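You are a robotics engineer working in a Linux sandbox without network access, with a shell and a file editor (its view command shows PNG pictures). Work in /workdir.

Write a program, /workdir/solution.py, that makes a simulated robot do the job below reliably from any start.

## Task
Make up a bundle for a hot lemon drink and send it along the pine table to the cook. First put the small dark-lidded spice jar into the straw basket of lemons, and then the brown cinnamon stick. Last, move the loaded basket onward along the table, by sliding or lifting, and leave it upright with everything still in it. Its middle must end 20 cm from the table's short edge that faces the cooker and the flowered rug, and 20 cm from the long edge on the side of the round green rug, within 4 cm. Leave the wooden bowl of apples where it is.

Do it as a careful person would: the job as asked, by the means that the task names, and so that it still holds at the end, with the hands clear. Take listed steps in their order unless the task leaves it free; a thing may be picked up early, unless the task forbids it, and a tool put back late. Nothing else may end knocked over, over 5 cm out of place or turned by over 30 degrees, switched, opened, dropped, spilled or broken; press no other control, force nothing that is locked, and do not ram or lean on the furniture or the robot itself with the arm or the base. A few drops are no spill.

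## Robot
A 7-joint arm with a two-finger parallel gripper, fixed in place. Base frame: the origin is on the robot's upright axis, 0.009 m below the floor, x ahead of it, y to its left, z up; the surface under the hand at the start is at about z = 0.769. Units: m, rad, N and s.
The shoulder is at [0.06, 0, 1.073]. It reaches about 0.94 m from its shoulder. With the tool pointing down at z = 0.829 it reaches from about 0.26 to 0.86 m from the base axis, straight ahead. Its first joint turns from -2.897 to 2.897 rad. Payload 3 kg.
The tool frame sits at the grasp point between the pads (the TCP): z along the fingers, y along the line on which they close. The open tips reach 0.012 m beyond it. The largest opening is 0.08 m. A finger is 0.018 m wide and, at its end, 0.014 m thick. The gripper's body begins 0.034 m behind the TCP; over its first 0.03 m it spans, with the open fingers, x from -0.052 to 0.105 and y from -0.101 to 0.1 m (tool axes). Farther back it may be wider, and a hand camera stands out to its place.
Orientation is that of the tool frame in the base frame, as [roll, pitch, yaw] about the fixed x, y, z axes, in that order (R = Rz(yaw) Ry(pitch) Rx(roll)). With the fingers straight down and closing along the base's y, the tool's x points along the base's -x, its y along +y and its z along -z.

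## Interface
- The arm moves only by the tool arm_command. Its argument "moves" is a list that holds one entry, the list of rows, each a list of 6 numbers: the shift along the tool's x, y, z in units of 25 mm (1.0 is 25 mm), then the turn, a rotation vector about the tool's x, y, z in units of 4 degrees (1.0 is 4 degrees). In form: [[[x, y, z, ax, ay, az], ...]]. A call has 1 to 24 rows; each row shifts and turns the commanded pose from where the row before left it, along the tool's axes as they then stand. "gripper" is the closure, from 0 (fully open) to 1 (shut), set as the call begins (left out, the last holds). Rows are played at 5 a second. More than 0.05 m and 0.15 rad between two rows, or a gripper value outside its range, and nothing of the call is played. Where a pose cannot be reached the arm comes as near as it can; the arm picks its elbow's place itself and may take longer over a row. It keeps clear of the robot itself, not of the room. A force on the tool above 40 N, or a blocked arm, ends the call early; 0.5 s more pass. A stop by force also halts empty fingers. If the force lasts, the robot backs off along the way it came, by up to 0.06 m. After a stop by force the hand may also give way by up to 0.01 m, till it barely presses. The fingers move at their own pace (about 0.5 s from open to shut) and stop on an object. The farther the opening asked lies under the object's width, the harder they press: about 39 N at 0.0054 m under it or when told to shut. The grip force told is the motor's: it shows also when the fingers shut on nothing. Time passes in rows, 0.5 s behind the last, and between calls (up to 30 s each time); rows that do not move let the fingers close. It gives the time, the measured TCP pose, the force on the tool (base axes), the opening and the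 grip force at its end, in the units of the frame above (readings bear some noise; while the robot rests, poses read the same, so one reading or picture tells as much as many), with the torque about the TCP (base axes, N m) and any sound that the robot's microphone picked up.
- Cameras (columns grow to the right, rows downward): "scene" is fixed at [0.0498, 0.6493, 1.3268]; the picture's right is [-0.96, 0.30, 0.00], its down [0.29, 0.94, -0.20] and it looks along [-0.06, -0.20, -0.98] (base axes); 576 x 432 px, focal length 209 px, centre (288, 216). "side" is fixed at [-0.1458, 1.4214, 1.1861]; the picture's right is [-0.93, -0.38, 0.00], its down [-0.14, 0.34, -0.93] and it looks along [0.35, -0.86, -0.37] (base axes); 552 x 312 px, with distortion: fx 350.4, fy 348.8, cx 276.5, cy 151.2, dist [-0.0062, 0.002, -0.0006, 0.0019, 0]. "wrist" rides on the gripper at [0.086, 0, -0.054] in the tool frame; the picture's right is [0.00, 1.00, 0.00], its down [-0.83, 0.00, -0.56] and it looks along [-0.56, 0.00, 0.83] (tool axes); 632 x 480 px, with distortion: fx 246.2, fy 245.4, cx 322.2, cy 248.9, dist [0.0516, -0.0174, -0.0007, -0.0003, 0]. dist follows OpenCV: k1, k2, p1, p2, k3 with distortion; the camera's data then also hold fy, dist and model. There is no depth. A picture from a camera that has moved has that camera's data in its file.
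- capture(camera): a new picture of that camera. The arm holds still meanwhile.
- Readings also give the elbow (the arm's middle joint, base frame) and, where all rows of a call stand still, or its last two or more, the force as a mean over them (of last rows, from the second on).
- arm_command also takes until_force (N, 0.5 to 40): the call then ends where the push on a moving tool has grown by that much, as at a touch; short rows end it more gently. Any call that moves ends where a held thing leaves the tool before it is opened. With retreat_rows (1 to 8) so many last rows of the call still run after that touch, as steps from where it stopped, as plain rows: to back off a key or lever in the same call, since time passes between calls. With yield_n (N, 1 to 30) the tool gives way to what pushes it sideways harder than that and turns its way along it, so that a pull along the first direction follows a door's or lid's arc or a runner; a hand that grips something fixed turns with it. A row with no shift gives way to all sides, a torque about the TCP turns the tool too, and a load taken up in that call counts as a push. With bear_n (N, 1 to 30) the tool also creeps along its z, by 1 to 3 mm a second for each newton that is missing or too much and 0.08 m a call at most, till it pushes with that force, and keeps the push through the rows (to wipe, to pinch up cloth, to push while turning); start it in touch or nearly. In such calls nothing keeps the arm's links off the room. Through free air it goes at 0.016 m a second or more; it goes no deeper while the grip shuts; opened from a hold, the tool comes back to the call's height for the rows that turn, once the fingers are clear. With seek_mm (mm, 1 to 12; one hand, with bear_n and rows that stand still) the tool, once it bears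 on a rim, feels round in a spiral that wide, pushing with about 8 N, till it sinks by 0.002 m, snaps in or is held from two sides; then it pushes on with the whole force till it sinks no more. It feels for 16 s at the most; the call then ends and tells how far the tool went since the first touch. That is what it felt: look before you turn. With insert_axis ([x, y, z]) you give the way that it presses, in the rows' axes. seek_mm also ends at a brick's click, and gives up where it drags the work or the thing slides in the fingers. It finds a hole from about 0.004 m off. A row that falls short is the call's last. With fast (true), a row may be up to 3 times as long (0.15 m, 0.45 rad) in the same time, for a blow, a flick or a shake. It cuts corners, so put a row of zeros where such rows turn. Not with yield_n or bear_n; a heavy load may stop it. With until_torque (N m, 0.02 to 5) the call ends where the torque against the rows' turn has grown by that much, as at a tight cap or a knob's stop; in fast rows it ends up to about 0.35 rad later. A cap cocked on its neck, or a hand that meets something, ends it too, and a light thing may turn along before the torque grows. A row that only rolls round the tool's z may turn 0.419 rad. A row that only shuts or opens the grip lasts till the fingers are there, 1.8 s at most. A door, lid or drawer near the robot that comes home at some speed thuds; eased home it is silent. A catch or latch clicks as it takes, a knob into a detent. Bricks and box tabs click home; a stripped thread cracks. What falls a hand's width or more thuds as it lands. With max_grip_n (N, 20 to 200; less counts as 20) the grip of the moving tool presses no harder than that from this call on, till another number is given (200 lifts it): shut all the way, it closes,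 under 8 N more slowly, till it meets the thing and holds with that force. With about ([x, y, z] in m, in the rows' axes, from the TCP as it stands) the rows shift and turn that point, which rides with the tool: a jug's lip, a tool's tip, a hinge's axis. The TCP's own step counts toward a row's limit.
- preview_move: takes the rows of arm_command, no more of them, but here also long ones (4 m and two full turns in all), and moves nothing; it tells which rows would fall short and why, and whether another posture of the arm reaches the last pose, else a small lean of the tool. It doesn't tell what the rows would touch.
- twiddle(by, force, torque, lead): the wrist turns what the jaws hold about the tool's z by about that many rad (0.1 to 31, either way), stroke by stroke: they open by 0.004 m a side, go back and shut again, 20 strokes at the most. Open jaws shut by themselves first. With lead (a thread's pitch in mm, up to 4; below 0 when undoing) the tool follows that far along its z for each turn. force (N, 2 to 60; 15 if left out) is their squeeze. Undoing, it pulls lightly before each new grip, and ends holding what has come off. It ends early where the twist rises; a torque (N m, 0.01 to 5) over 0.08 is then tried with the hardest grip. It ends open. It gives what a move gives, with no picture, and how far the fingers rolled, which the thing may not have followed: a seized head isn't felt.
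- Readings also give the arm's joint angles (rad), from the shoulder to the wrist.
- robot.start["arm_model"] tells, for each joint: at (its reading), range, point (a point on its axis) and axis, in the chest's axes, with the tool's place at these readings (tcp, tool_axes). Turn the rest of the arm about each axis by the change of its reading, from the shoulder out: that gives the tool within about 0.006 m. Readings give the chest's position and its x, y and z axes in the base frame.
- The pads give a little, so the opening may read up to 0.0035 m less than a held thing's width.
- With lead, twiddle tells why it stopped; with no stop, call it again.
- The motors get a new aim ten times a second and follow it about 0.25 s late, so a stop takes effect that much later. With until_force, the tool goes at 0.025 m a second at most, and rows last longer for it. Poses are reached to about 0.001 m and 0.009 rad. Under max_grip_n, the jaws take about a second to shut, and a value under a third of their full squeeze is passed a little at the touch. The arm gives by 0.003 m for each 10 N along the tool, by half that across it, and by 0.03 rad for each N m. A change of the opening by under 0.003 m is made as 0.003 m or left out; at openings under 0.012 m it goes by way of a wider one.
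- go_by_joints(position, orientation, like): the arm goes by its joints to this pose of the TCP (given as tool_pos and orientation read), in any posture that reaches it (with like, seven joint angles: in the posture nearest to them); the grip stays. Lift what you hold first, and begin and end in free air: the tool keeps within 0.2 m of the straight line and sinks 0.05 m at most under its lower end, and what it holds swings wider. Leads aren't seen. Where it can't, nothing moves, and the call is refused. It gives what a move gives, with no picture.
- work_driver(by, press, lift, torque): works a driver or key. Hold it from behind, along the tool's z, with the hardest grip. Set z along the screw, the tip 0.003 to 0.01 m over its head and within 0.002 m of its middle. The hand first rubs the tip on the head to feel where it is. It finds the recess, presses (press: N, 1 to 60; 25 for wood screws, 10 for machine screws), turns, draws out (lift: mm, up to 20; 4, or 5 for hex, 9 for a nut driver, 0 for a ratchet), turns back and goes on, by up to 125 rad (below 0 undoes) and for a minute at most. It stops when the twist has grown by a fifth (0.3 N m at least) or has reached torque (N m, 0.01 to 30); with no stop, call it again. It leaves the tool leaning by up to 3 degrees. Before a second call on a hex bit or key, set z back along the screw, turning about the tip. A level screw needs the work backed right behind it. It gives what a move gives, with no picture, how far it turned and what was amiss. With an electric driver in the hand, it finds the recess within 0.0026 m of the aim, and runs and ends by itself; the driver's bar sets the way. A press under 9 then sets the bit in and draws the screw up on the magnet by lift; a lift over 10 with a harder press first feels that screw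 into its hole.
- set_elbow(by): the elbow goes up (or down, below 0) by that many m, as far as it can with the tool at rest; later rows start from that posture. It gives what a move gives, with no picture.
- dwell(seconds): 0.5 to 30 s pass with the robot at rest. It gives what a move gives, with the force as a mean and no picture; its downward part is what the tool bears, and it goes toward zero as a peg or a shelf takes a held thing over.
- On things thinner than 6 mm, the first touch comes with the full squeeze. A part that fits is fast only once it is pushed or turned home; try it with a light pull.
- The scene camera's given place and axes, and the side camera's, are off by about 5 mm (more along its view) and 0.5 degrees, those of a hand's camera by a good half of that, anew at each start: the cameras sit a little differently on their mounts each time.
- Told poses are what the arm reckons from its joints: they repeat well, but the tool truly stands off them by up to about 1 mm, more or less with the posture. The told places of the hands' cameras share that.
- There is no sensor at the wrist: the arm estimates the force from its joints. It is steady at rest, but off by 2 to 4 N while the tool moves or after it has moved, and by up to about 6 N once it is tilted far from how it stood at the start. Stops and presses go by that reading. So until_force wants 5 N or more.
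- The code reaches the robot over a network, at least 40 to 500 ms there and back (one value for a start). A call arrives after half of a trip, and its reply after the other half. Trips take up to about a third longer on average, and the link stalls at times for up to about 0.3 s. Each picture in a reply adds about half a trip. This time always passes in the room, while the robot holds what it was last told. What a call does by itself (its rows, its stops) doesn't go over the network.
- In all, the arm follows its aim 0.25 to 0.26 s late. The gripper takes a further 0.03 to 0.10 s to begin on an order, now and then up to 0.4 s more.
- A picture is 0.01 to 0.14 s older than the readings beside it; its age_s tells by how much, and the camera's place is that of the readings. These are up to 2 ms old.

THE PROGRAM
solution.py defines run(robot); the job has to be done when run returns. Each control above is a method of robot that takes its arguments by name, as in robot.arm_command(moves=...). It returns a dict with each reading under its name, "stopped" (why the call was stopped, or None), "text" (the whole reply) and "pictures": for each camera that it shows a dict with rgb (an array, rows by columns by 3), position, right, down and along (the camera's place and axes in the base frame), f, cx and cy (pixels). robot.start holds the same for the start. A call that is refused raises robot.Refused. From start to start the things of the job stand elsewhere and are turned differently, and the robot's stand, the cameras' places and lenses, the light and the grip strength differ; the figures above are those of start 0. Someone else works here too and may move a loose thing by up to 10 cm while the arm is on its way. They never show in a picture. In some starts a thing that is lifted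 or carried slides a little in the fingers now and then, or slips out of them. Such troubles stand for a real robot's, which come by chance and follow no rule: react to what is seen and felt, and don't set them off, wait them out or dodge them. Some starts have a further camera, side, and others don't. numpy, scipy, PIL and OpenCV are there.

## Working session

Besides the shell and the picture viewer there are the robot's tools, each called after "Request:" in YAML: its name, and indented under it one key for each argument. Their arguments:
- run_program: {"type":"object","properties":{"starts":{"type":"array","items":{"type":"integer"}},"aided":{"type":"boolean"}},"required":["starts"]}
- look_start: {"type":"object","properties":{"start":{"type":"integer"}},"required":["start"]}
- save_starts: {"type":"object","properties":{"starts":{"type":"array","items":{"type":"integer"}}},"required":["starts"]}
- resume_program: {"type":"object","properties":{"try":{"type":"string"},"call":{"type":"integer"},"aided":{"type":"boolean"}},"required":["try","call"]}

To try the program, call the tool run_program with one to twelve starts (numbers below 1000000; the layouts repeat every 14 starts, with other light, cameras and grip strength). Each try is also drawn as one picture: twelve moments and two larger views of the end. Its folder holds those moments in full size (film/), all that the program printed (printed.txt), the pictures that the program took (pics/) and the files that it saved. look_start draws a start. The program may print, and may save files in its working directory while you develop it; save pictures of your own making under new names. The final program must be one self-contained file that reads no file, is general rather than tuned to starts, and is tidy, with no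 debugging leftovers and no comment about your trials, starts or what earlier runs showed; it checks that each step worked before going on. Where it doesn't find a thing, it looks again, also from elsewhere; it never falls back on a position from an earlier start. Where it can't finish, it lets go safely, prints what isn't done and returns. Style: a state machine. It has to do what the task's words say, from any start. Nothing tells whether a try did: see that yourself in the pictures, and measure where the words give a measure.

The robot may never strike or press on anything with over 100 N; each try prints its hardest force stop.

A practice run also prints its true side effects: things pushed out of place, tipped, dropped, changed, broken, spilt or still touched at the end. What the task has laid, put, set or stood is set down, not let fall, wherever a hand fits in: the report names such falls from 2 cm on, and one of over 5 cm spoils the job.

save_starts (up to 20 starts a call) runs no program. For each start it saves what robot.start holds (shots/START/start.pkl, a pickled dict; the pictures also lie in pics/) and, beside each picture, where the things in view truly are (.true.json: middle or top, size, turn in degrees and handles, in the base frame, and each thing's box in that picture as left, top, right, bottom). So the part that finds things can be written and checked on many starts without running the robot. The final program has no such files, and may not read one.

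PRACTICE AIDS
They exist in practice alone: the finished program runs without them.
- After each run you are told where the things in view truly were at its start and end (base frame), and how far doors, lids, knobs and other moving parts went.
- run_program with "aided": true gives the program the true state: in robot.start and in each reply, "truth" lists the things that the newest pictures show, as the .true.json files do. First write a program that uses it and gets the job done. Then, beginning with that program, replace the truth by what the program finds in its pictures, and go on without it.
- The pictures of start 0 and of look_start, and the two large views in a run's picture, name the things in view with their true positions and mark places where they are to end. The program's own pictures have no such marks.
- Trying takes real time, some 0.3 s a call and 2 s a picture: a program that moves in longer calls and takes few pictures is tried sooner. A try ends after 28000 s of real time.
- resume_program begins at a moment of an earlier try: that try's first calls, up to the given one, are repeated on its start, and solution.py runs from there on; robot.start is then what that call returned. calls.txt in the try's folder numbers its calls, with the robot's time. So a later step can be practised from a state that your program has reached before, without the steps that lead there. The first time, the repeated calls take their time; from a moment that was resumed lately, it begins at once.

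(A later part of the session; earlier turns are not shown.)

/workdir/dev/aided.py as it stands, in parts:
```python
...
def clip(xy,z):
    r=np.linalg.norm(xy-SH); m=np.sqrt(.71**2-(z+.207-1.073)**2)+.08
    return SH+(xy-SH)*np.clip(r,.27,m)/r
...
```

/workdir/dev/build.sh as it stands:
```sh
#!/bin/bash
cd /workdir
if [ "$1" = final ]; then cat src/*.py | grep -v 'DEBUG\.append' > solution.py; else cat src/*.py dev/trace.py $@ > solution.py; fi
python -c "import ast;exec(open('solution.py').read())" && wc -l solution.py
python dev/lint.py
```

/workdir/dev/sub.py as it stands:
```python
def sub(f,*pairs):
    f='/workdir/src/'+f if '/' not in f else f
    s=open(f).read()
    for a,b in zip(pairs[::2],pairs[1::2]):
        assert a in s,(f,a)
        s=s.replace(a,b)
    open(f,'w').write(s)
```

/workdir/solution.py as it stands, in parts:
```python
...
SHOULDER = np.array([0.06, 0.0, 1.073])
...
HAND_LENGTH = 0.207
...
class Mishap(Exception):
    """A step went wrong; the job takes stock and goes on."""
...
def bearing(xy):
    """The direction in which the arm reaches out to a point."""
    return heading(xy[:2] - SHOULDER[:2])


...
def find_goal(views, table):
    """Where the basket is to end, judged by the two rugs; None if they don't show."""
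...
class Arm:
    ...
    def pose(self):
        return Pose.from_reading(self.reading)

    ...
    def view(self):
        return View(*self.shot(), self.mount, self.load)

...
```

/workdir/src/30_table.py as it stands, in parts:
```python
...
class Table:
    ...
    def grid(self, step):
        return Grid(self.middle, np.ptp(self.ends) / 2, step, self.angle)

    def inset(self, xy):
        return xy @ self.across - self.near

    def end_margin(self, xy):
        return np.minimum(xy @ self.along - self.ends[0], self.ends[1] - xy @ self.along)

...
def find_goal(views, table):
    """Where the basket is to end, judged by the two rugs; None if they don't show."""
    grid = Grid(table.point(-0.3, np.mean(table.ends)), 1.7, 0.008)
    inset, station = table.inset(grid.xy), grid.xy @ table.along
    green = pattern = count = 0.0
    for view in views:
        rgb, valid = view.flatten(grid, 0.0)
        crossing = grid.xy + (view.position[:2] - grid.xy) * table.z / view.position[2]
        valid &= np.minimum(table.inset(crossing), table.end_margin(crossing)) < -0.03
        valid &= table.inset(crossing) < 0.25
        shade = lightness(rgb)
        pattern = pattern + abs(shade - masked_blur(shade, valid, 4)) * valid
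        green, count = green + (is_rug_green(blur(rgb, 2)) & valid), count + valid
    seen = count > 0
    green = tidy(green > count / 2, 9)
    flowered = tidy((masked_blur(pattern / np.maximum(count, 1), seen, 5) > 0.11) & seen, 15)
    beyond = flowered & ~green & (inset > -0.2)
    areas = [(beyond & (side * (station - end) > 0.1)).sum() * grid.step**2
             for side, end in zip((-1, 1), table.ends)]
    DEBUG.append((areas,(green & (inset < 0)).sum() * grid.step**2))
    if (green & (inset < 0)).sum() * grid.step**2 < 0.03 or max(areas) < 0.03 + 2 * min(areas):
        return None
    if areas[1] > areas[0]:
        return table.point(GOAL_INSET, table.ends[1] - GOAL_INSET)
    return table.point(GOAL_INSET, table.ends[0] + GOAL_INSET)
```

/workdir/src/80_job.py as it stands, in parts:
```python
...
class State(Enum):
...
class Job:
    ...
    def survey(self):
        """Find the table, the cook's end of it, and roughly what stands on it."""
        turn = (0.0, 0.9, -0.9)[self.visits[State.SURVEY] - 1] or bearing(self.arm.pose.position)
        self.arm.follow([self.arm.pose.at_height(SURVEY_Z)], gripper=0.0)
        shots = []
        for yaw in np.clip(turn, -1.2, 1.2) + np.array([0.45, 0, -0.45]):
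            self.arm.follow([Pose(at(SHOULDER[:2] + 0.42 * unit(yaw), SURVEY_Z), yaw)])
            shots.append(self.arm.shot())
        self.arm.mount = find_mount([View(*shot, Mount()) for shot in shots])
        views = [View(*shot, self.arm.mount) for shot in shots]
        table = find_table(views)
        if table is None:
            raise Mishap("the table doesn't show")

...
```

```bash
cd /workdir && python dev/sum.py 026 | cut -c1-200; for s in 176 190 204; do awk '/STATE TAKE_STICK/{f=1} /STATE STOW_STICK/{f=0} f' runs/026_start$s/out.txt | grep "until_force\|max_grip\|left the" | cut -c1-160; echo; done; awk '/STATE FIND_STICK/{f=1} /STATE SLIDE/{f=0} f' runs/026_start167/out.txt | grep "STATE\|stick\|PRINT\|PIC" | sed -E "s/\('clov[^)]*\), //; s/\('stra[^)]*\), //; s/#[0-9]+ PIC [0-9]+//" | uniq | cut -c1-190
```

```text
026_start164 SG.R.R.jJ>.kK>.B. dz [-5.0, -2.0] goal(-9,-1) basket(-5,1) turn -1 bowl(0,0) clov foot 5 t0 cinn foot 5 t0 down ['0.0001', '0.003']
026_start165 SG.R.R.jJjJ>.kK>.B. dz [-1.0, -1.5] goal(-7,-6) basket(-12,-6) turn 5 bowl(0,0) clov foot 5 t0 cinn foot 5 t0 down ['-0.0009', '0.0027']
026_start166 SG.R.R.jJ>.kK>.B. dz [-1.0, -1.5] goal(-2,-7) basket(-5,-5) turn 2 bowl(0,0) clov foot 4 t0 cinn foot 4 t0 down ['-0.0005', '0.0043']
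026_start167 SG.R.R.jJjJ>.kK>!.kK>.B.B.B.B.B. dz [0.0, -2.0] goal(3,-10) basket(9,-19) turn 19 bowl(0,0) clov foot 5 t0 cinn foot 5 t0 down ['-0.0008', '0.0027']
026_start168 SG.R.R.jJ>.kK>.B. dz [0.0, -1.5] goal(-3,-8) basket(-4,-8) turn 0 bowl(0,0) clov foot 5 t0 cinn foot 5 t0 down ['-0.0002', '0.0052']
026_start169 SG.R.R.jJjJ>.kK>.B. dz [-2.0, -3.0] goal(-4,-1) basket(8,-2) turn -7 bowl(0,0) clov foot 5 t0 cinn foot 5 t0 down ['0.0007', '0.0089']
026_start171 SG.R.R.jJ>.kK>.B.B. dz [3.0, -2.0] goal(-7,-16) basket(-17,-15) turn 5 bowl(0,0) clov foot 5 t0 cinn foot 5 t0 down ['0.0001', '0.0002']
026_start176 SG.R.R.jJjJ>.kK>.B. dz [-3.0, -1.5] goal(0,-8) basket(13,-8) turn -7 bowl(0,0) clov foot 4 t0 cinn foot 4 t0 down ['0.0005', '0.0052']
026_start190 SG.R.R.jJ>.kK>.B. dz [-3.0, -4.0] goal(-3,-6) basket(-16,-9) turn 7 bowl(0,0) clov foot 4 t0 cinn foot 4 t0 down ['-0.0001', '0.0041']
026_start204 SG.R.R.jJ>.kK>.B.B.B. dz [-1.0, -2.0] goal(-2,-4) basket(1,-16) turn -11 bowl(0,0) clov foot 4 t0 cinn foot 4 t0 down ['-0.0006', '0.0021']
      #107 7 {'until_force': 7} Pose([ 0.1868 -0.2651  0.7742] y53 tw73 l4) F [-0.9, 1.6, 2.2] q [-0.3  2.9  0.7  0.1] o 0.0363 0.1 stopped in row 7: the force 
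      #109 3 {'until_force': 7} Pose([ 0.1871 -0.2659  0.7746] y53 tw73 l4) F [0.0, 0.7, 0.8] q [-0.3  2.9  0.7  0.1] o 0.0363 0.1  
      #111 2 {'gripper': 1.0, 'max_grip_n': 20} Pose([ 0.1868 -0.2651  0.7737] y54 tw73 l4) F [0.3, 0.8, 0.8] q [-0.3  2.9  0.7  0.1] o 0.0109 17.5  

      #95 6 {'until_force': 7} Pose([ 0.1876 -0.2672  0.7742] y53 tw73 l4) F [1.6, -0.9, 0.0] q [-0.3  2.9  0.7  0.1] o 0.036 0.2 stopped in row 6: the force on
      #97 3 {'until_force': 7} Pose([ 0.1874 -0.2664  0.7739] y53 tw73 l4) F [0.1, -0.1, 2.3] q [-0.3  2.9  0.7  0.1] o 0.036 0.0 stopped in row 3: the force on
      #99 2 {'gripper': 1.0, 'max_grip_n': 20} Pose([ 0.1875 -0.2665  0.7739] y53 tw73 l4) F [0.1, -0.2, 2.1] q [-0.3  2.9  0.7  0.1] o 0.0109 18.3  

      #95 7 {'until_force': 7} Pose([ 0.1882 -0.2662  0.7742] y54 tw73 l4) F [0.7, -0.6, 2.3] q [-0.3  2.9  0.7  0.1] o 0.0362 0.1 stopped in row 7: the force o
      #97 2 {'until_force': 7} Pose([ 0.1881 -0.267   0.7742] y54 tw73 l4) F [0.3, -1.0, 1.9] q [-0.3  2.9  0.7  0.1] o 0.0362 0.1 stopped in row 2: the force o
      #99 2 {'gripper': 1.0, 'max_grip_n': 20} Pose([ 0.1882 -0.267   0.7742] y54 tw73 l4) F [0.5, -0.8, 1.5] q [-0.3  2.9  0.7  0.1] o 0.0099 18.8  

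STATE FIND_STICK 142.4
       [('cinn', [0.479, 0.375, 0.775], 129.0, 0)]
    find_stick Rod([0.4797 0.3756 0.773 ] h39 t90 L0.084) [[0.3116, 0.04628], [0.3891, 0.05639], [0.0904], [0.09356]] 1.2s
STATE TAKE_STICK 146.6
       [('cinn', [0.479, 0.375, 0.775], 129.0, 0)]
    stick_stays True [[0.5703 0.589  0.6322 0.6226 0.6425 0.6129 0.6223 0.6204 0.5925]] 0.0s
       [('cinn', [0.479, 0.375, 0.775], 129.0, 0)]
    stick_stays True [[0.4358 0.5126 0.5446 0.5576 0.578  0.5804 0.5643 0.5859 0.534 ]] 0.0s
STATE STOW_STICK 157.8
    plan_stick Pose([0.5746 0.4577 0.7875] y76 tw-11 l0) [0.001753] 0.4s
PRINT STOW_STICK: the thing slipped out of the fingers.
STATE RECOVER 160.2
STATE TAKE_STOCK 161.8
       [('cinn', [0.478, 0.373, 0.775], 130.0, 0)]
STATE FIND_STICK 167.6
       [('cinn', [0.478, 0.373, 0.775], 130.0, 0)]
    find_stick Rod([0.4789 0.3732 0.773 ] h40 t90 L0.084) [[0.3055, 0.06637], [0.3604, 0.05912], [0.09051], [0.07806]] 1.4s
STATE TAKE_STICK 172.0
       [('cinn', [0.478, 0.373, 0.775], 130.0, 0)]
    stick_stays True [[0.5165 0.5465 0.5887 0.5843 0.6283 0.5905 0.595  0.6087 0.5981]] 0.0s
       [('cinn', [0.478, 0.373, 0.775], 130.0, 0)]
    stick_stays True [[0.4254 0.5132 0.5368 0.5514 0.5472 0.5645 0.5822 0.5055 0.4918]] 0.0s
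STATE STOW_STICK 183.5
    plan_stick Pose([0.5746 0.4585 0.7875] y76 tw-11 l0) [0.001753] 0.4s
       [('cinn', [0.582, 0.485, 0.87], 166.0, 0)]
STATE TAKE_STOCK 203.8
       [('cinn', [0.583, 0.485, 0.78], 166.0, 0)]
    find_stick Rod([0.5826 0.4858 0.7768] h75 t90 L0.076) [[], [], [0.4221], [0.3978]] 0.5s
```

```bash
cd /workdir/dev && python - <<'E'
from sub import sub
sub('30_table.py','''        crossing = grid.xy + (view.position[:2] - grid.xy) * table.z / view.position[2]
        valid &= np.minimum(table.inset(crossing), table.end_margin(crossing)) < -0.03
        valid &= table.inset(crossing) < 0.25
''','''        passing = grid.xy + (view.position[:2] - grid.xy) * table.z / view.position[2]
        valid &= np.minimum(table.inset(passing), table.end_margin(passing)) < -0.03
        valid &= table.inset(passing) < 0.25
''')
sub('80_job.py','''        turn = (0.0, 0.9, -0.9)[self.visits[State.SURVEY] - 1] or bearing(self.arm.pose.position)
''','''        facing = (bearing(self.arm.pose.position), 0.9, -0.9)[self.visits[State.SURVEY] - 1]
''','np.clip(turn, -1.2, 1.2)','np.clip(facing, -1.2, 1.2)')
E
cd ..; dev/build.sh final; grep -n -i "debug\|truth\|open(.*'\|trial\|start [0-9]\|pickle\|json" solution.py; awk 'length>100' solution.py; python -m pyflakes solution.py 2>&1 | head; python -m pycodestyle --max-line-length=100 solution.py 2>&1 | head; sed -n '/^class Job/,$p' solution.py
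```

```text
1740 solution.py
undefined set() set()
unused set()
python3.13: No module named pyflakes
python3.13: No module named pycodestyle
class Job:
    """The state machine. Each state has a method of its name, which returns the next state."""

    VISITS = {State.SURVEY: 3, State.TAKE_STOCK: 30}
    USUAL_VISITS = 12

    def __init__(self, robot):
        self.arm = Arm(robot)
        self.visits, self.repeats = Counter(), Counter()
        self.table = self.goal = self.bowl = self.basket = self.jar = self.stick = None
        self.surveyed, self.rim_grip = False, None
        self.views, self.doubted = [], []

    def run(self):
        state = State.SURVEY
        try:
            while state is not State.DONE:
                state = self.step(state)
        except Stuck as reason:
            self.let_go()
            print(f"Stopped, as {reason}. Not done: {'; '.join(self.undone())}.")
        else:
            print("The jar and the stick are in the basket, which stands "
                  f"{100 * self.off_goal():.1f} cm from the cook's place.")

    def step(self, state):
        self.visits[state] += 1
        if self.visits[state] > self.VISITS.get(state, self.USUAL_VISITS):
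            raise Stuck(f"{state.name} was tried too often")
        try:
            return getattr(self, state.name.lower())()
        except Mishap as mishap:
            print(f"{state.name}: {mishap}.")
        except (ValueError, ArithmeticError, cv2.error) as error:
            print(f"{state.name}: a measurement makes no sense ({error}).")
        return State.RECOVER if self.surveyed else State.SURVEY

    def undone(self):
        steps = [f"putting the {name} into the basket"
                 for name, thing in (("jar", self.jar), ("stick", self.stick))
                 if not (self.basket and self.basket.holds(thing))]
        if not self.basket or self.off_goal() > GOAL_TOLERANCE:
            steps.append("moving the basket to the cook")
        return steps or ["the last check"]

    # States.

    def survey(self):
        """Find the table, the cook's end of it, and roughly what stands on it."""
        facing = (bearing(self.arm.pose.position), 0.9, -0.9)[self.visits[State.SURVEY] - 1]
        self.arm.follow([self.arm.pose.at_height(SURVEY_Z)], gripper=0.0)
        shots = []
        for yaw in np.clip(facing, -1.2, 1.2) + np.array([0.45, 0, -0.45]):
            self.arm.follow([Pose(at(SHOULDER[:2] + 0.42 * unit(yaw), SURVEY_Z), yaw)])
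            shots.append(self.arm.shot())
        self.arm.mount = find_mount([View(*shot, Mount()) for shot in shots])
        views = [View(*shot, self.arm.mount) for shot in shots]
        table = find_table(views)
        if table is None:
            raise Mishap("the table doesn't show")

        for station, turn in ((-0.4, -1.2), (-0.4, 0), (-0.13, 0), (0.13, 0), (0.4, 0), (0.4, 1.2)):
            self.arm.follow([Pose(at(table.point(0.05, station), SURVEY_Z), table.angle + turn)])
            views.append(self.arm.view())
        table = find_table(views)
        if table is None or None in table.ends:
            raise Mishap("the table's edges don't show")
        self.table, self.goal = table, find_goal(views, table)
        if self.goal is None:
            raise Mishap("the two rugs don't show")

        self.arm.uncramp(bearing(table.middle))
        self.bowl = self.spot_bowl(views) or self.locate("bowl", table.middle)
        self.basket = self.spot_basket(views) or self.locate("basket", table.middle)
        self.jar = self.spot_jar(views) or self.locate("jar", table.middle)
        self.stick = self.spot_stick(views[4:8]) or self.locate("stick", table.middle)
        return State.GAUGE_TABLE

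    def gauge_table(self):
        """Measure the top's height exactly, from close views of an open place."""
        spot = open_spot(self.table, [self.bowl, self.basket, self.jar, self.stick])
        pose = Pose(at(spot, self.table.z + GAUGE_LOOK), bearing(spot))
        self.travel(pose)
        views = []
        for shift in (-0.04, 0, 0.04):
            self.arm.follow([pose.shifted(at(shift * self.table.across, 0))])
            views.append(self.arm.view())
        z = find_height(views, Grid(spot, 0.05, 0.001), self.table.z)
        if abs(z - self.table.z) > 0.011:
            raise Mishap("the table's height is in doubt")
        self.table.z = z
        self.bowl = self.locate("bowl", self.bowl.centre, FAR_LOOK)
        self.surveyed = True
        return State.TAKE_STOCK

    def take_stock(self):
        """Look into the basket and pick the first step that isn't done."""
        self.basket = self.locate("basket", self.basket.centre)
        jar = self.spot_jar(self.views)
        if not self.basket.holds(jar):
            tight = plan_jar(self.basket, self.bowl, self.stick.span)[1] < 0.002
            return State.MAKE_ROOM if tight and self.visits[State.MAKE_ROOM] < 2 else State.FIND_JAR
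        self.jar = jar
        if not self.jar_stowed():
            return State.FIND_JAR
        stick = self.spot_stick(self.views) if self.basket.holds(self.stick) else None
        if not self.basket.holds(stick):
            return State.FIND_STICK
        self.stick = stick
        return self.after_loading() if self.stick_stowed() else State.FIND_STICK

    def make_room(self):
        """Ease two lemons apart, so that both things can be set down on the basket's floor."""
        plan = self.reachable((pose, 0.0) for pose in spreading_poses(self.basket)
                              if clearance(pose, 0.045, [self.bowl, self.jar]) > 0.005)
        if plan is None:
            return State.FIND_JAR
        pose, opening = plan
        self.travel(pose.backed(0.06), opening)
        if not self.seems_moved(self.basket, basket_stays):
            self.arm.feel(pose)
            self.arm.open(0.028 + 0.008 * self.visits[State.MAKE_ROOM])
            self.arm.open(self.arm.opening - 0.008)
        return State.TAKE_STOCK

    def find_jar(self):
        self.jar = self.locate("jar", self.jar.centre)
        if self.jar_stowed():
            return State.FIND_STICK
        self.repeats["jar"] += self.basket.holds(self.jar)
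        return State.TAKE_JAR if self.jar.tilt < UPRIGHT_TILT else State.STAND_JAR_UP

    def stand_jar_up(self):
        """Set the fallen jar on its foot in an open place, or at least lay it handily there."""
        vessels = [self.bowl, self.basket]
        grasp = self.reachable(ranked(fallen_jar_grasps(self.jar), vessels))
        if grasp is None:
            self.rake_out(self.jar, vessels)
            return State.FIND_JAR
        spot = at(open_spot(self.table, [*vessels, self.stick]), self.table.z)
        rest = max(jar_rests(self.jar, grasp[0], spot),
                   key=lambda each: (each.in_reach(), self.arm.reaches(self.way_to(each))))
        if not self.grasp_jar(*grasp):
            return State.FIND_JAR
        self.carry(rest.shifted(0.04 * UP), self.jar)
        self.set_down(rest, 0.02)
        self.arm.open()
        self.arm.follow([self.arm.pose.backed(0.06)], SLOW)
        return State.TAKE_STOCK

    def take_jar(self):
        grasp = self.reachable(ranked(jar_grasps(self.jar, self.table), [self.bowl]))
        if grasp is None:
            raise Mishap("the hand can't get at the jar")
        return State.STOW_JAR if self.grasp_jar(*grasp) else State.FIND_JAR

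    def stow_jar(self):
        spot, _ = plan_jar(self.basket, self.bowl, self.stick.span)
        pose = Pose(at(spot, self.table.z + BASKET_FLOOR + JAR_LENGTH - JAR_GRIP), bearing(spot))
        return State.TAKE_STOCK if self.stow(self.jar, pose, 0.058) else State.STOW_JAR

    def find_stick(self):
        self.stick = self.locate("stick", self.stick.centre)
        if self.stick_stowed():
            return self.after_loading()
        self.repeats["stick"] += self.basket.holds(self.stick)
        return State.TAKE_STICK

    def take_stick(self):
        bodies = [self.bowl, self.basket, self.jar]
        grasp = self.reachable(ranked(stick_grasps(self.stick, self.table), bodies))
        if grasp is None:
            self.rake_out(self.stick, bodies)
            return State.FIND_STICK
        pose, opening = grasp
        self.travel(pose.backed(0.03), opening)
        if self.seems_moved(self.stick, stick_stays):
            return State.FIND_STICK
        self.arm.feel(pose)
        if self.seems_moved(self.stick, stick_stays):
            return State.FIND_STICK
        self.arm.shut(SOFT_GRIP, (0.007, 0.018), self.stick)
        return State.STOW_STICK

    def stow_stick(self):
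        pose = plan_stick(self.basket, self.bowl, self.stick.span, self.jar)
        return State.TAKE_STOCK if self.stow(self.stick, pose, STICK_RELEASE) else State.STOW_STICK

    def slide_basket(self):
        """Pinch the rim and slide the basket round the bowl, as far as this grip allows."""
        if self.off_goal() > self.basket.radius:
            self.bowl = self.locate("bowl", self.bowl.centre, FAR_LOOK)
        self.repeats["basket"] += self.off_goal() < GOAL_TOLERANCE
        width = self.basket.radius + 0.015
        path = route(self.basket.centre, self.goal, self.table, self.bowl, width)
        for pose, slide in rim_grips(self.basket, self.bowl, self.jar, path, self.rim_grip)[:12]:
            if self.arm.reaches(self.way_to(pose) + slide[::-8][::-1]):
                break
        else:
            raise Mishap("no place on the rim is free and in reach")
        self.travel(pose.backed(0.06), RIM_OPENING)
        if self.seems_moved(self.basket, basket_stays):
            return State.TAKE_STOCK
        if self.arm.blocked(pose):
            raise Mishap("the fingers don't get down over the rim")
        self.arm.shut(FIRM_GRIP, (0.003, 0.02))
        self.rim_grip = pose
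        offset = self.arm.pose.position - pose.position + 0.002 * UP
        try:
            for first in range(0, len(slide), 5):
                self.arm.follow([each.shifted(offset) for each in slide[first:first + 5]], SLOW)
                offset += ARM_GIVE * max(self.arm.reading["force"][2] - 3, 0) * UP
        finally:
            moved = self.arm.pose.position - pose.position
            self.basket.centre = self.basket.centre + moved[:2]
            self.stick.middle = self.stick.middle + moved
        self.arm.open(RIM_OPENING)
        self.arm.follow([self.arm.pose.backed(0.07)], SLOW)
        return State.TAKE_STOCK

    def recover(self):
        self.let_go()
        if self.arm.cramped:
            with contextlib.suppress(Mishap):
                self.arm.follow([self.arm.pose.at_height(self.table.z + FAR_LOOK)], STEADY)
            if self.arm.pose.position[2] > self.table.z + TRAVEL_HEIGHT + 0.015:
                self.arm.uncramp(bearing(self.table.middle))
        return State.TAKE_STOCK

    # Looking.

    def spot_bowl(self, views):
        return find_bowl(views, self.table)

    def spot_basket(self, views):
        return find_basket(views, self.table, self.spot_jar(views))

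    def spot_jar(self, views):
        return find_jar(views, self.table)

    def spot_stick(self, views):
        return find_stick(views, self.table, self.basket, [self.bowl, self.jar])

    def look_at(self, spot, height):
        """Two views of a place, from side by side."""
        yaw, z = bearing(spot), self.table.z + height
        farthest = 0.075 + np.sqrt(0.705**2 - (z + 0.207 - SHOULDER[2]) ** 2)
        distance = np.clip(length(spot - SHOULDER[:2]) - 0.1 * height, 0.29, farthest)
        views = []
        for side in (-1, 1):
            xy = SHOULDER[:2] + distance * unit(yaw) + side * 0.18 * height * left_of(unit(yaw))
            self.travel(Pose(at(xy, z), yaw), None if self.arm.load else FULL_OPENING)
            views.append(self.arm.view())
        return views

    def locate(self, name, spot, close=CLOSE_LOOK):
        """Measure a thing from right above. If it doesn't show, look around and along the table."""
        stations = np.linspace(self.table.ends[0] + 0.2, self.table.ends[1] - 0.2, 4)
        near, far = ([(self.table.point(inset, station), FAR_LOOK) for station in stations]
                     for inset in (0.08, 0.4))
        around = [(spot + 0.12 * way, close) for way in CIRCLE[::12]]
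        lookouts = [(spot, FAR_LOOK), *near, *around, *far, (spot, close)]
        height, checked = close, []
        while lookouts and len(checked) < 16:
            self.views = self.look_at(spot, height)
            thing = getattr(self, f"spot_{name}")(self.views)
            if height == close:
                if thing and length(thing.centre - spot) < 0.04:
                    return thing
                checked.append(spot)
            fresh = thing and all(length(thing.centre - each) > 0.02 for each in checked)
            spot, height = (thing.centre, close) if fresh else lookouts.pop(0)
        setattr(self, name, None)
        raise Stuck(f"the {name} is nowhere to be seen")

    def seems_moved(self, thing, stays):
        """A last look before a touch. It gives way once two fuller looks have proved it wrong."""
        if stays(self.arm.view(), self.table, thing):
            return False
        self.doubted.append(thing.centre)
        return (length(self.doubted - thing.centre) < 0.006).sum() < 3

    def jar_stowed(self):
        """In the basket, and standing on its floor unless the hand has tried that in vain."""
        standing = self.basket.seats(self.jar) and self.jar.tilt < UPRIGHT_TILT
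        return standing or (self.basket.holds(self.jar) and self.repeats["jar"] > 1)

    def stick_stowed(self):
        return self.basket.seats(self.stick) or (self.basket.holds(self.stick)
                                                 and self.repeats["stick"] > 1)

    def off_goal(self):
        return length(self.basket.centre - self.goal)

    def after_loading(self):
        """Aim well inside the tolerance, but don't fuss over the basket for ever."""
        share = min(0.35 + 0.07 * self.repeats["basket"], 0.65)
        return State.DONE if self.off_goal() < share * GOAL_TOLERANCE else State.SLIDE_BASKET

    # Moving.

    def way_to(self, goal):
        """Up, across over everything on the table, and down."""
        z = self.table.z + TRAVEL_HEIGHT
        return [pose.at_height(z) for pose in (self.arm.pose, goal)
                if pose.position[2] < z - 0.005] + [goal]

    def travel(self, goal, opening=None):
        """Go to a pose; the fingers take their opening once they are above everything."""
        if self.arm.pose.position[2] < self.table.z + TRAVEL_HEIGHT - 0.005:
            self.arm.follow([self.arm.pose.at_height(self.table.z + TRAVEL_HEIGHT)], STEADY)
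        if opening is not None and abs(opening - self.arm.opening) > 0.003:
            self.arm.open(opening)
        self.arm.follow(self.way_to(goal))

    def reachable(self, plans):
        """The first of these plans, which each begin with a pose, that the arm can get to."""
        for plan in itertools.islice(plans, 12):
            if self.arm.reaches([*self.way_to(plan[0].backed(0.04)), plan[0]]):
                return plan
        return None

    def carry(self, goal, thing=None):
        """Lift the held thing, away from the table's edge, and take it round the bowl."""
        here, z = self.arm.pose, self.table.z + TRAVEL_HEIGHT
        inward = max(0.08 - self.table.inset(here.position[:2]), 0) * self.table.across
        start = here.shifted(at(inward, 0)).at_height(z)
        path = route(start.position[:2], goal.position[:2], self.table, self.bowl, 0.13)
        across = [replace(start.toward(goal, (i + 1) / len(path)), position=at(point, z))
                  for i, point in enumerate(path)]
        try:
            self.arm.follow([here.shifted(0.01 * UP), start], SLOW)
            self.arm.follow([*across, goal], STEADY)
        finally:
            if thing:
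                thing.middle = at(self.arm.pose.position, thing.middle[2])

    def set_down(self, pose, doubt=0.006):
        """Lower the held thing till it rests. Returns how far above the pose that is."""
        if not self.arm.feel(pose.shifted(doubt * UP)):
            self.arm.feel(pose.shifted(-doubt * UP), CREEPING)
        return self.arm.pose.position[2] - pose.position[2]

    def grasp_jar(self, pose, opening):
        """Grip the jar, unless it turns out to have moved."""
        self.travel(pose.backed(0.05), opening)
        if self.seems_moved(self.jar, jar_stays):
            return False
        if self.arm.blocked(pose):
            raise Mishap("the fingers don't get down beside the jar")
        self.arm.shut(FIRM_GRIP, (0.036, 0.052), self.jar)
        return True

    def stow(self, thing, pose, opening):
        """Set the held thing down in the basket. False, still holding, if it needs a new plan."""
        self.carry(pose.shifted(0.09 * UP), thing)
        patience = 0.02 + 0.005 * (self.visits[State.STOW_JAR] + self.visits[State.STOW_STICK])
        if not self.seems_moved(self.basket, basket_stays) and self.set_down(pose) < patience:
            self.arm.open(opening)
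            self.arm.follow([pose.shifted(0.09 * UP)], SLOW)
            return True
        self.basket = self.locate("basket", self.basket.centre)
        self.jar = self.spot_jar(self.views) or self.jar
        return False

    def rake_out(self, rod, bodies):
        """Draw a thing that lies too near the bodies to be gripped into the open."""
        stroke = self.reachable(rake_strokes(rod, self.table, bodies))
        if stroke is None or self.basket.holds(rod):
            raise Mishap("the hand can't get at the thing")
        pose, opening, shift = stroke
        self.travel(pose.backed(0.08), opening)
        if self.arm.blocked(pose):
            raise Mishap("the fingers don't get down beside the thing")
        if opening > RAKE_GAP:
            self.arm.shut(SOFT_GRIP, (rod.radius, opening - 0.01))
        self.arm.follow([self.arm.pose.shifted(shift)], GUARDED)
        self.arm.open(opening)
        self.arm.follow([self.arm.pose.backed(0.08)], SLOW)
        rod.middle = rod.middle + shift

    def let_go(self):
        """Set a carried thing down in an open place, open the fingers and lift the hand clear."""
        if not self.surveyed:
            return
        if self.arm.load:
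            things = (self.bowl, self.basket, self.jar, self.stick)
            spot = open_spot(self.table, [thing for thing in things if thing])
            z = self.table.z + max(self.arm.load[0][:, 2].max(), TIP)
            with contextlib.suppress(Mishap):
                self.carry(Pose(at(spot, z + 0.06), bearing(spot)))
            with contextlib.suppress(Mishap):
                if self.arm.load:
                    self.set_down(self.arm.pose.at_height(z), 0.02)
        with contextlib.suppress(Mishap):
            if self.arm.least_opening:
                self.arm.open(self.arm.opening + 0.016)
            self.arm.follow([self.arm.pose.backed(0.05)], SLOW)


def run(robot):
    Job(robot).run()
```

```bash
cd /workdir/dev && python - <<'E'
from sub import sub
sub('80_job.py','''        self.table, self.goal = table, find_goal(views, table)
        if self.goal is None:
            raise Mishap("the two rugs don't show")
''','''        goal = find_goal(views, table)
        if goal is None:
            raise Mishap("the two rugs don't show")
        self.table, self.goal = table, goal
''','(z + 0.207 - SHOULDER[2])','(z + HAND_LENGTH - SHOULDER[2])')
E
cd ..; dev/build.sh final; md5sum solution.py
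```

```text
1741 solution.py
undefined set() set()
unused set()
da2f480e29d9e7a5f74c55f4e3980fe1  solution.py
```

Request:
run_program:
  starts: [3000,3001,3002,3003,3004,3005,3006,3007,3008,3009,3010,3011]
  aided: false

```text
start 3000: the program ran to its end; ended at 291 s after 192 calls; force stops 0; side effects: none; picture: runs/027_start3000/film.png
truly, at the start (base frame, m): cloves jar middle [0.205, 0.317, 0.798], turned 121.0 degrees; straw basket middle [0.573, 0.487, 0.782], turned 44.0 degrees; cinnamon quill middle [0.241, 0.371, 0.762], turned -114.0 degrees; pine table top [0.268, 0.425, 0.756], turned 44.0 degrees
truly, at the end (base frame, m): cloves jar middle [-0.006, 0.727, 0.803], turned 104.0 degrees; straw basket middle [0.001, 0.735, 0.782], turned 50.0 degrees; cinnamon quill middle [0.057, 0.749, 0.767], turned -53.0 degrees; pine table top [0.268, 0.425, 0.756], turned 44.0 degrees; lemon middle [-0.058, 0.698, 0.787], turned -92.0 degrees; lemon middle [0.017, 0.67, 0.788], turned -20.0 degrees; lemon middle [-0.054, 0.777, 0.789], turned -164.0 degrees; lemon middle [0.067, 0.711, 0.79], turned 21.0 degrees; lemon middle [0.021, 0.798, 0.788], turned 126.0 degrees; red apple middle [0.312, 0.649, 0.822], turned -176.0 degrees; teak fruit bowl middle [0.363, 0.653, 0.8], turned 44.0 degrees; red apple middle [0.384, 0.698, 0.822], turned 64.0 degrees
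The jar and the stick are in the basket, which stands 0.8 cm from the cook's place.

start 3001: the program ran to its end; ended at 195 s after 138 calls; force stops 0; side effects: none; picture: runs/027_start3001/film.png
truly, at the start (base frame, m): cloves jar middle [0.616, -0.104, 0.795], turned -22.0 degrees; straw basket middle [0.814, 0.095, 0.779], turned 7.0 degrees; cinnamon quill middle [0.555, 0.291, 0.759], turned 100.0 degrees; pine table top [0.533, 0.23, 0.752], turned 7.0 degrees
truly, at the end (base frame, m): cloves jar middle [0.518, 0.623, 0.8], turned -5.0 degrees; straw basket middle [0.51, 0.627, 0.779], turned 7.0 degrees; cinnamon quill middle [0.456, 0.62, 0.764], turned 122.0 degrees; pine table top [0.533, 0.23, 0.752], turned 7.0 degrees; lemon middle [0.446, 0.663, 0.784], turned -160.0 degrees; lemon middle [0.484, 0.566, 0.785], turned -53.0 degrees; lemon middle [0.501, 0.697, 0.786], turned 155.0 degrees; lemon middle [0.559, 0.58, 0.787], turned 10.0 degrees; lemon middle [0.57, 0.66, 0.785], turned 82.0 degrees; red apple middle [0.704, 0.382, 0.819], turned 147.0 degrees; teak fruit bowl middle [0.747, 0.354, 0.796], turned 7.0 degrees; red apple middle [0.791, 0.377, 0.819], turned 27.0 degrees
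The jar and the stick are in the basket, which stands 0.2 cm from the cook's place.

start 3002: the program ran to its end; ended at 259 s after 170 calls; force stops 0; side effects: none; picture: runs/027_start3002/film.png
truly, at the start (base frame, m): cloves jar middle [0.45, -0.196, 0.811], turned 50.0 degrees; straw basket middle [0.727, -0.003, 0.794], turned -1.0 degrees; cinnamon quill middle [0.461, 0.016, 0.775], turned 130.0 degrees; pine table top [0.467, 0.167, 0.768], turned -1.0 degrees; lemon middle [0.691, -0.056, 0.8], turned -70.0 degrees; lemon middle [0.665, 0.016, 0.799], turned -142.0 degrees; lemon middle [0.767, -0.055, 0.801], turned 2.0 degrees; lemon middle [0.725, 0.061, 0.8], turned 146.0 degrees; lemon middle [0.788, 0.018, 0.799], turned 74.0 degrees; red apple middle [0.695, 0.213, 0.837], turned -91.0 degrees
truly, at the end (base frame, m): cloves jar middle [0.506, 0.568, 0.816], turned 72.0 degrees; straw basket middle [0.497, 0.572, 0.794], turned -4.0 degrees; cinnamon quill middle [0.446, 0.577, 0.779], turned 115.0 degrees; pine table top [0.467, 0.167, 0.768], turned -1.0 degrees; lemon middle [0.447, 0.62, 0.799], turned 177.0 degrees; lemon middle [0.464, 0.518, 0.8], turned -65.0 degrees; lemon middle [0.503, 0.638, 0.8], turned 141.0 degrees; lemon middle [0.535, 0.518, 0.801], turned -2.0 degrees; lemon middle [0.562, 0.59, 0.799], turned 70.0 degrees; red apple middle [0.656, 0.296, 0.835], turned 139.0 degrees; teak fruit bowl middle [0.695, 0.263, 0.813], turned -1.0 degrees; red apple middle [0.742, 0.28, 0.835], turned 19.0 degrees
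The jar and the stick are in the basket, which stands 0.2 cm from the cook's place.

start 3003: the program ran to its end; ended at 192 s after 142 calls; force stops 0; side effects: none; picture: runs/027_start3003/film.png
truly, at the start (base frame, m): cloves jar middle [0.549, 0.289, 0.799], turned -146.0 degrees; straw basket middle [0.57, 0.535, 0.783], turned 45.0 degrees; cinnamon quill middle [0.163, 0.583, 0.762], turned 120.0 degrees; pine table top [0.266, 0.47, 0.756], turned 45.0 degrees; red apple middle [0.308, 0.695, 0.823], turned -175.0 degrees; red apple middle [0.394, 0.664, 0.825], turned -45.0 degrees; lemon middle [0.51, 0.503, 0.788], turned -96.0 degrees; teak fruit bowl middle [0.358, 0.699, 0.8], turned 45.0 degrees; red apple middle [0.38, 0.744, 0.823], turned 65.0 degrees; lemon middle [0.521, 0.581, 0.789], turned -168.0 degrees
truly, at the end (base frame, m): cloves jar middle [0.013, 0.779, 0.804], turned -126.0 degrees; straw basket middle [0.005, 0.775, 0.783], turned 49.0 degrees; cinnamon quill middle [-0.028, 0.731, 0.767], turned 162.0 degrees; pine table top [0.266, 0.47, 0.756], turned 45.0 degrees; lemon middle [-0.061, 0.755, 0.788], turned -120.0 degrees; lemon middle [-0.048, 0.817, 0.789], turned -164.0 degrees; lemon middle [0.028, 0.714, 0.789], turned -12.0 degrees; lemon middle [0.028, 0.838, 0.788], turned 124.0 degrees; lemon middle [0.073, 0.771, 0.791], turned 52.0 degrees; red apple middle [0.308, 0.695, 0.823], turned -175.0 degrees; teak fruit bowl middle [0.358, 0.699, 0.8], turned 45.0 degrees; red apple middle [0.38, 0.744, 0.823], turned 65.0 degrees
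The jar and the stick are in the basket, which stands 0.9 cm from the cook's place.

start 3004: the program ran to its end; ended at 295 s after 178 calls; force stops 0; side effects: none; picture: runs/027_start3004/film.png
truly, at the start (base frame, m): cloves jar middle [0.351, -0.285, 0.802], turned -174.0 degrees; straw basket middle [0.462, -0.58, 0.784], turned -45.0 degrees; cinnamon quill middle [0.206, -0.243, 0.766], turned -36.0 degrees; pine table top [0.397, -0.276, 0.76], turned -45.0 degrees; lemon middle [0.432, -0.524, 0.789], turned 174.0 degrees; lemon middle [0.401, -0.592, 0.79], turned -114.0 degrees
truly, at the end (base frame, m): cloves jar middle [0.696, -0.009, 0.807], turned -179.0 degrees; straw basket middle [0.693, -0.002, 0.784], turned -38.0 degrees; cinnamon quill middle [0.655, 0.034, 0.77], turned 75.0 degrees; pine table top [0.397, -0.276, 0.76], turned -45.0 degrees; lemon middle [0.674, 0.064, 0.789], turned 144.0 degrees; lemon middle [0.73, 0.052, 0.79], turned 110.0 degrees; lemon middle [0.636, -0.025, 0.79], turned -106.0 degrees; lemon middle [0.752, -0.018, 0.79], turned 39.0 degrees; lemon middle [0.693, -0.067, 0.792], turned -35.0 degrees; red apple middle [0.622, -0.317, 0.826], turned 95.0 degrees; teak fruit bowl middle [0.626, -0.367, 0.804], turned -45.0 degrees; red apple middle [0.671, -0.388, 0.826], turned -25.0 degrees
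STOW_STICK: the thing slipped out of the fingers.
STOW_STICK: the thing slipped out of the fingers.
The jar and the stick are in the basket, which stands 0.9 cm from the cook's place.

start 3005: the program ran to its end; ended at 233 s after 151 calls; force stops 0; side effects: none; picture: runs/027_start3005/film.png
truly, at the start (base frame, m): cloves jar middle [0.495, 0.041, 0.809], turned -53.0 degrees; straw basket middle [0.724, -0.013, 0.793], turned 3.0 degrees; cinnamon quill middle [0.38, 0.343, 0.773], turned -81.0 degrees; pine table top [0.455, 0.144, 0.766], turned 3.0 degrees; lemon middle [0.658, 0.004, 0.798], turned -138.0 degrees; red apple middle [0.68, 0.202, 0.835], turned -87.0 degrees; red apple middle [0.637, 0.283, 0.833], turned 143.0 degrees
truly, at the end (base frame, m): cloves jar middle [0.461, 0.535, 0.814], turned -39.0 degrees; straw basket middle [0.452, 0.541, 0.793], turned 7.0 degrees; cinnamon quill middle [0.397, 0.531, 0.778], turned -57.0 degrees; pine table top [0.455, 0.144, 0.766], turned 3.0 degrees; lemon middle [0.388, 0.57, 0.798], turned -158.0 degrees; lemon middle [0.44, 0.609, 0.799], turned 154.0 degrees; lemon middle [0.426, 0.48, 0.799], turned -56.0 degrees; lemon middle [0.5, 0.494, 0.801], turned 10.0 degrees; lemon middle [0.511, 0.574, 0.798], turned 82.0 degrees; red apple middle [0.637, 0.283, 0.833], turned 143.0 degrees; teak fruit bowl middle [0.677, 0.252, 0.81], turned 3.0 degrees; red apple middle [0.723, 0.271, 0.833], turned 23.0 degrees
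The jar and the stick are in the basket, which stands 0.9 cm from the cook's place.

start 3006: the program ran to its end; ended at 320 s after 176 calls; force stops 0; side effects: none; picture: runs/027_start3006/film.png
truly, at the start (base frame, m): cloves jar middle [0.24, 0.449, 0.808], turned -21.0 degrees; straw basket middle [0.612, 0.462, 0.792], turned 38.0 degrees; cinnamon quill middle [0.225, 0.38, 0.771], turned -144.0 degrees; pine table top [0.302, 0.432, 0.766], turned 38.0 degrees
truly, at the end (base frame, m): cloves jar middle [0.069, 0.778, 0.813], turned -49.0 degrees; straw basket middle [0.069, 0.767, 0.792], turned 38.0 degrees; cinnamon quill middle [0.093, 0.712, 0.776], turned -144.0 degrees; pine table top [0.302, 0.432, 0.766], turned 38.0 degrees; lemon middle [0.005, 0.743, 0.797], turned -104.0 degrees; lemon middle [0.049, 0.699, 0.798], turned -67.0 degrees; lemon middle [0.026, 0.817, 0.798], turned -175.0 degrees; lemon middle [0.134, 0.755, 0.8], turned 49.0 degrees; lemon middle [0.103, 0.822, 0.798], turned 113.0 degrees; red apple middle [0.368, 0.651, 0.833], turned 178.0 degrees; teak fruit bowl middle [0.419, 0.649, 0.81], turned 38.0 degrees; red apple middle [0.445, 0.691, 0.833], turned 58.0 degrees
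STOW_STICK: the thing slipped out of the fingers.
STOW_STICK: the thing slipped out of the fingers.
The jar and the stick are in the basket, which stands 0.1 cm from the cook's place.

start 3007: the program ran to its end; ended at 196 s after 150 calls; force stops 0; side effects: none; picture: runs/027_start3007/film.png
truly, at the start (base frame, m): cloves jar middle [0.618, 0.285, 0.803], turned -69.0 degrees; straw basket middle [0.58, 0.548, 0.786], turned 48.0 degrees; cinnamon quill middle [0.323, 0.311, 0.767], turned -44.0 degrees; pine table top [0.28, 0.463, 0.76], turned 48.0 degrees; lemon middle [0.596, 0.485, 0.792], turned -21.0 degrees
truly, at the end (base frame, m): cloves jar middle [0.002, 0.748, 0.808], turned -43.0 degrees; straw basket middle [-0.009, 0.745, 0.786], turned 52.0 degrees; cinnamon quill middle [-0.04, 0.704, 0.771], turned -14.0 degrees; pine table top [0.28, 0.463, 0.76], turned 48.0 degrees; lemon middle [-0.072, 0.722, 0.791], turned -120.0 degrees; lemon middle [-0.062, 0.782, 0.792], turned -161.0 degrees; lemon middle [0.014, 0.685, 0.792], turned -15.0 degrees; lemon middle [0.057, 0.745, 0.794], turned 55.0 degrees; lemon middle [0.01, 0.806, 0.792], turned 127.0 degrees; red apple middle [0.307, 0.691, 0.827], turned -172.0 degrees; teak fruit bowl middle [0.357, 0.698, 0.805], turned 48.0 degrees; red apple middle [0.376, 0.744, 0.827], turned 68.0 degrees
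The jar and the stick are in the basket, which stands 0.4 cm from the cook's place.

start 3008: the program ran to its end; ended at 210 s after 165 calls; force stops 0; side effects: none; picture: runs/027_start3008/film.png
truly, at the start (base frame, m): cloves jar middle [0.461, -0.083, 0.808], turned -23.0 degrees; straw basket middle [0.745, 0.065, 0.791], turned 6.0 degrees; cinnamon quill middle [0.488, 0.16, 0.772], turned 130.0 degrees; pine table top [0.466, 0.204, 0.766], turned 6.0 degrees; red apple middle [0.639, 0.354, 0.832], turned 146.0 degrees; red apple middle [0.686, 0.276, 0.834], turned -84.0 degrees; teak fruit bowl middle [0.681, 0.326, 0.81], turned 6.0 degrees; red apple middle [0.725, 0.348, 0.832], turned 26.0 degrees
truly, at the end (base frame, m): cloves jar middle [0.46, 0.599, 0.813], turned -10.0 degrees; straw basket middle [0.454, 0.601, 0.791], turned 11.0 degrees; cinnamon quill middle [0.402, 0.591, 0.777], turned 131.0 degrees; pine table top [0.466, 0.204, 0.766], turned 6.0 degrees; lemon middle [0.388, 0.629, 0.796], turned -167.0 degrees; lemon middle [0.436, 0.663, 0.797], turned 161.0 degrees; lemon middle [0.438, 0.54, 0.796], turned -45.0 degrees; lemon middle [0.504, 0.635, 0.796], turned 89.0 degrees; lemon middle [0.503, 0.558, 0.798], turned 15.0 degrees; red apple middle [0.639, 0.354, 0.832], turned 146.0 degrees; teak fruit bowl middle [0.681, 0.326, 0.81], turned 6.0 degrees; red apple middle [0.725, 0.348, 0.832], turned 26.0 degrees
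The jar and the stick are in the basket, which stands 1.0 cm from the cook's place.

start 3009: the program ran to its end; ended at 222 s after 138 calls; force stops 0; side effects: none; picture: runs/027_start3009/film.png
truly, at the start (base frame, m): cloves jar middle [0.226, 0.445, 0.811], turned 48.0 degrees; straw basket middle [0.62, 0.519, 0.794], turned 45.0 degrees; cinnamon quill middle [0.479, 0.375, 0.775], turned 129.0 degrees; pine table top [0.315, 0.454, 0.769], turned 45.0 degrees; red apple middle [0.357, 0.679, 0.836], turned -175.0 degrees; red apple middle [0.443, 0.648, 0.838], turned -45.0 degrees; teak fruit bowl middle [0.408, 0.683, 0.813], turned 45.0 degrees; lemon middle [0.563, 0.488, 0.799], turned -96.0 degrees; red apple middle [0.429, 0.728, 0.836], turned 65.0 degrees
truly, at the end (base frame, m): cloves jar middle [0.063, 0.752, 0.816], turned 21.0 degrees; straw basket middle [0.055, 0.749, 0.794], turned 45.0 degrees; cinnamon quill middle [0.016, 0.717, 0.78], turned 158.0 degrees; pine table top [0.315, 0.454, 0.769], turned 45.0 degrees; lemon middle [-0.017, 0.741, 0.799], turned -136.0 degrees; lemon middle [0.067, 0.688, 0.799], turned -24.0 degrees; lemon middle [0.007, 0.795, 0.8], turned -168.0 degrees; lemon middle [0.117, 0.742, 0.801], turned 48.0 degrees; lemon middle [0.08, 0.808, 0.799], turned 120.0 degrees; red apple middle [0.357, 0.679, 0.836], turned -175.0 degrees; teak fruit bowl middle [0.408, 0.683, 0.813], turned 45.0 degrees; red apple middle [0.429, 0.728, 0.836], turned 65.0 degrees
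The jar and the stick are in the basket, which stands 0.2 cm from the cook's place.

start 3010: the program ran to its end; ended at 274 s after 156 calls; force stops 0; side effects: none; picture: runs/027_start3010/film.png
truly, at the start (base frame, m): cloves jar middle [0.349, 0.284, 0.812], turned 106.0 degrees; straw basket middle [0.554, 0.556, 0.796], turned 45.0 degrees; cinnamon quill middle [0.038, 0.572, 0.775], turned -116.0 degrees; pine table top [0.25, 0.489, 0.769], turned 45.0 degrees; red apple middle [0.376, 0.683, 0.838], turned -45.0 degrees; red apple middle [0.29, 0.714, 0.836], turned -175.0 degrees; lemon middle [0.495, 0.523, 0.801], turned -96.0 degrees; teak fruit bowl middle [0.341, 0.719, 0.813], turned 45.0 degrees; lemon middle [0.505, 0.6, 0.802], turned -168.0 degrees; red apple middle [0.361, 0.764, 0.836], turned 65.0 degrees; lemon middle [0.567, 0.491, 0.801], turned -24.0 degrees
truly, at the end (base frame, m): cloves jar middle [-0.021, 0.794, 0.817], turned 103.0 degrees; straw basket middle [-0.013, 0.787, 0.796], turned 38.0 degrees; cinnamon quill middle [0.011, 0.734, 0.78], turned -137.0 degrees; pine table top [0.25, 0.489, 0.769], turned 45.0 degrees; lemon middle [-0.075, 0.766, 0.801], turned -104.0 degrees; lemon middle [-0.03, 0.719, 0.801], turned -66.0 degrees; lemon middle [-0.05, 0.844, 0.802], turned -179.0 degrees; lemon middle [0.051, 0.775, 0.803], turned 46.0 degrees; lemon middle [0.025, 0.846, 0.801], turned 111.0 degrees; red apple middle [0.29, 0.714, 0.836], turned -175.0 degrees; teak fruit bowl middle [0.341, 0.719, 0.813], turned 45.0 degrees; red apple middle [0.361, 0.764, 0.836], turned 65.0 degrees; red apple middle [0.376, 0.683, 0.838], turned -45.0 degrees
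The jar and the stick are in the basket, which stands 0.1 cm from the cook's place.

start 3011: the program ran to its end; ended at 252 s after 138 calls; force stops 0; side effects: none; picture: runs/027_start3011/film.png
truly, at the start (base frame, m): cloves jar middle [0.409, 0.405, 0.797], turned 40.0 degrees; straw basket middle [0.596, 0.534, 0.781], turned 45.0 degrees; cinnamon quill middle [0.164, 0.495, 0.761], turned 131.0 degrees; pine table top [0.292, 0.47, 0.755], turned 45.0 degrees; lemon middle [0.538, 0.503, 0.786], turned -96.0 degrees; lemon middle [0.608, 0.47, 0.786], turned -24.0 degrees
truly, at the end (base frame, m): cloves jar middle [0.023, 0.789, 0.802], turned 35.0 degrees; straw basket middle [0.026, 0.777, 0.781], turned 45.0 degrees; cinnamon quill middle [-0.002, 0.733, 0.766], turned 126.0 degrees; pine table top [0.292, 0.47, 0.755], turned 45.0 degrees; lemon middle [-0.046, 0.776, 0.786], turned -135.0 degrees; lemon middle [0.041, 0.715, 0.786], turned -15.0 degrees; lemon middle [-0.021, 0.831, 0.787], turned -172.0 degrees; lemon middle [0.09, 0.77, 0.788], turned 48.0 degrees; lemon middle [0.052, 0.837, 0.786], turned 120.0 degrees; red apple middle [0.334, 0.695, 0.822], turned -175.0 degrees; teak fruit bowl middle [0.385, 0.699, 0.799], turned 45.0 degrees; red apple middle [0.406, 0.744, 0.822], turned 65.0 degrees
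The jar and the stick are in the basket, which stands 0.1 cm from the cook's place.
```

```bash
cd /workdir && md5sum solution.py && wc -l solution.py && ls runs | tail -15 && cat dev/show.py && ls runs/027_start3000 runs/027_start3000/film
```

```text
da2f480e29d9e7a5f74c55f4e3980fe1  solution.py
1741 solution.py
026_start176
026_start190
026_start204
027_start3000
027_start3001
027_start3002
027_start3003
027_start3004
027_start3005
027_start3006
027_start3007
027_start3008
027_start3009
027_start3010
027_start3011
import sys,cv2,numpy as np
sys.path.insert(0,'/workdir/dev')
from mont import mont
out,cols,w,h=sys.argv[1],int(sys.argv[2]),int(sys.argv[3]),int(sys.argv[4])
cv2.imwrite(out,mont([('/'.join(f.split('/')[-3::2]).replace('.png',''),cv2.imread(f)) for f in sys.argv[5:]],cols,w,h))
runs/027_start3000:
calls.txt
film
film.png
pics
printed.txt
solution.py

runs/027_start3000/film:
00_0s.png
01_19s.png
02_42s.png
03_62s.png
04_86s.png
05_105s.png
06_128s.png
07_152s.png
08_182s.png
09_216s.png
10_256s.png
11_291s.png
```

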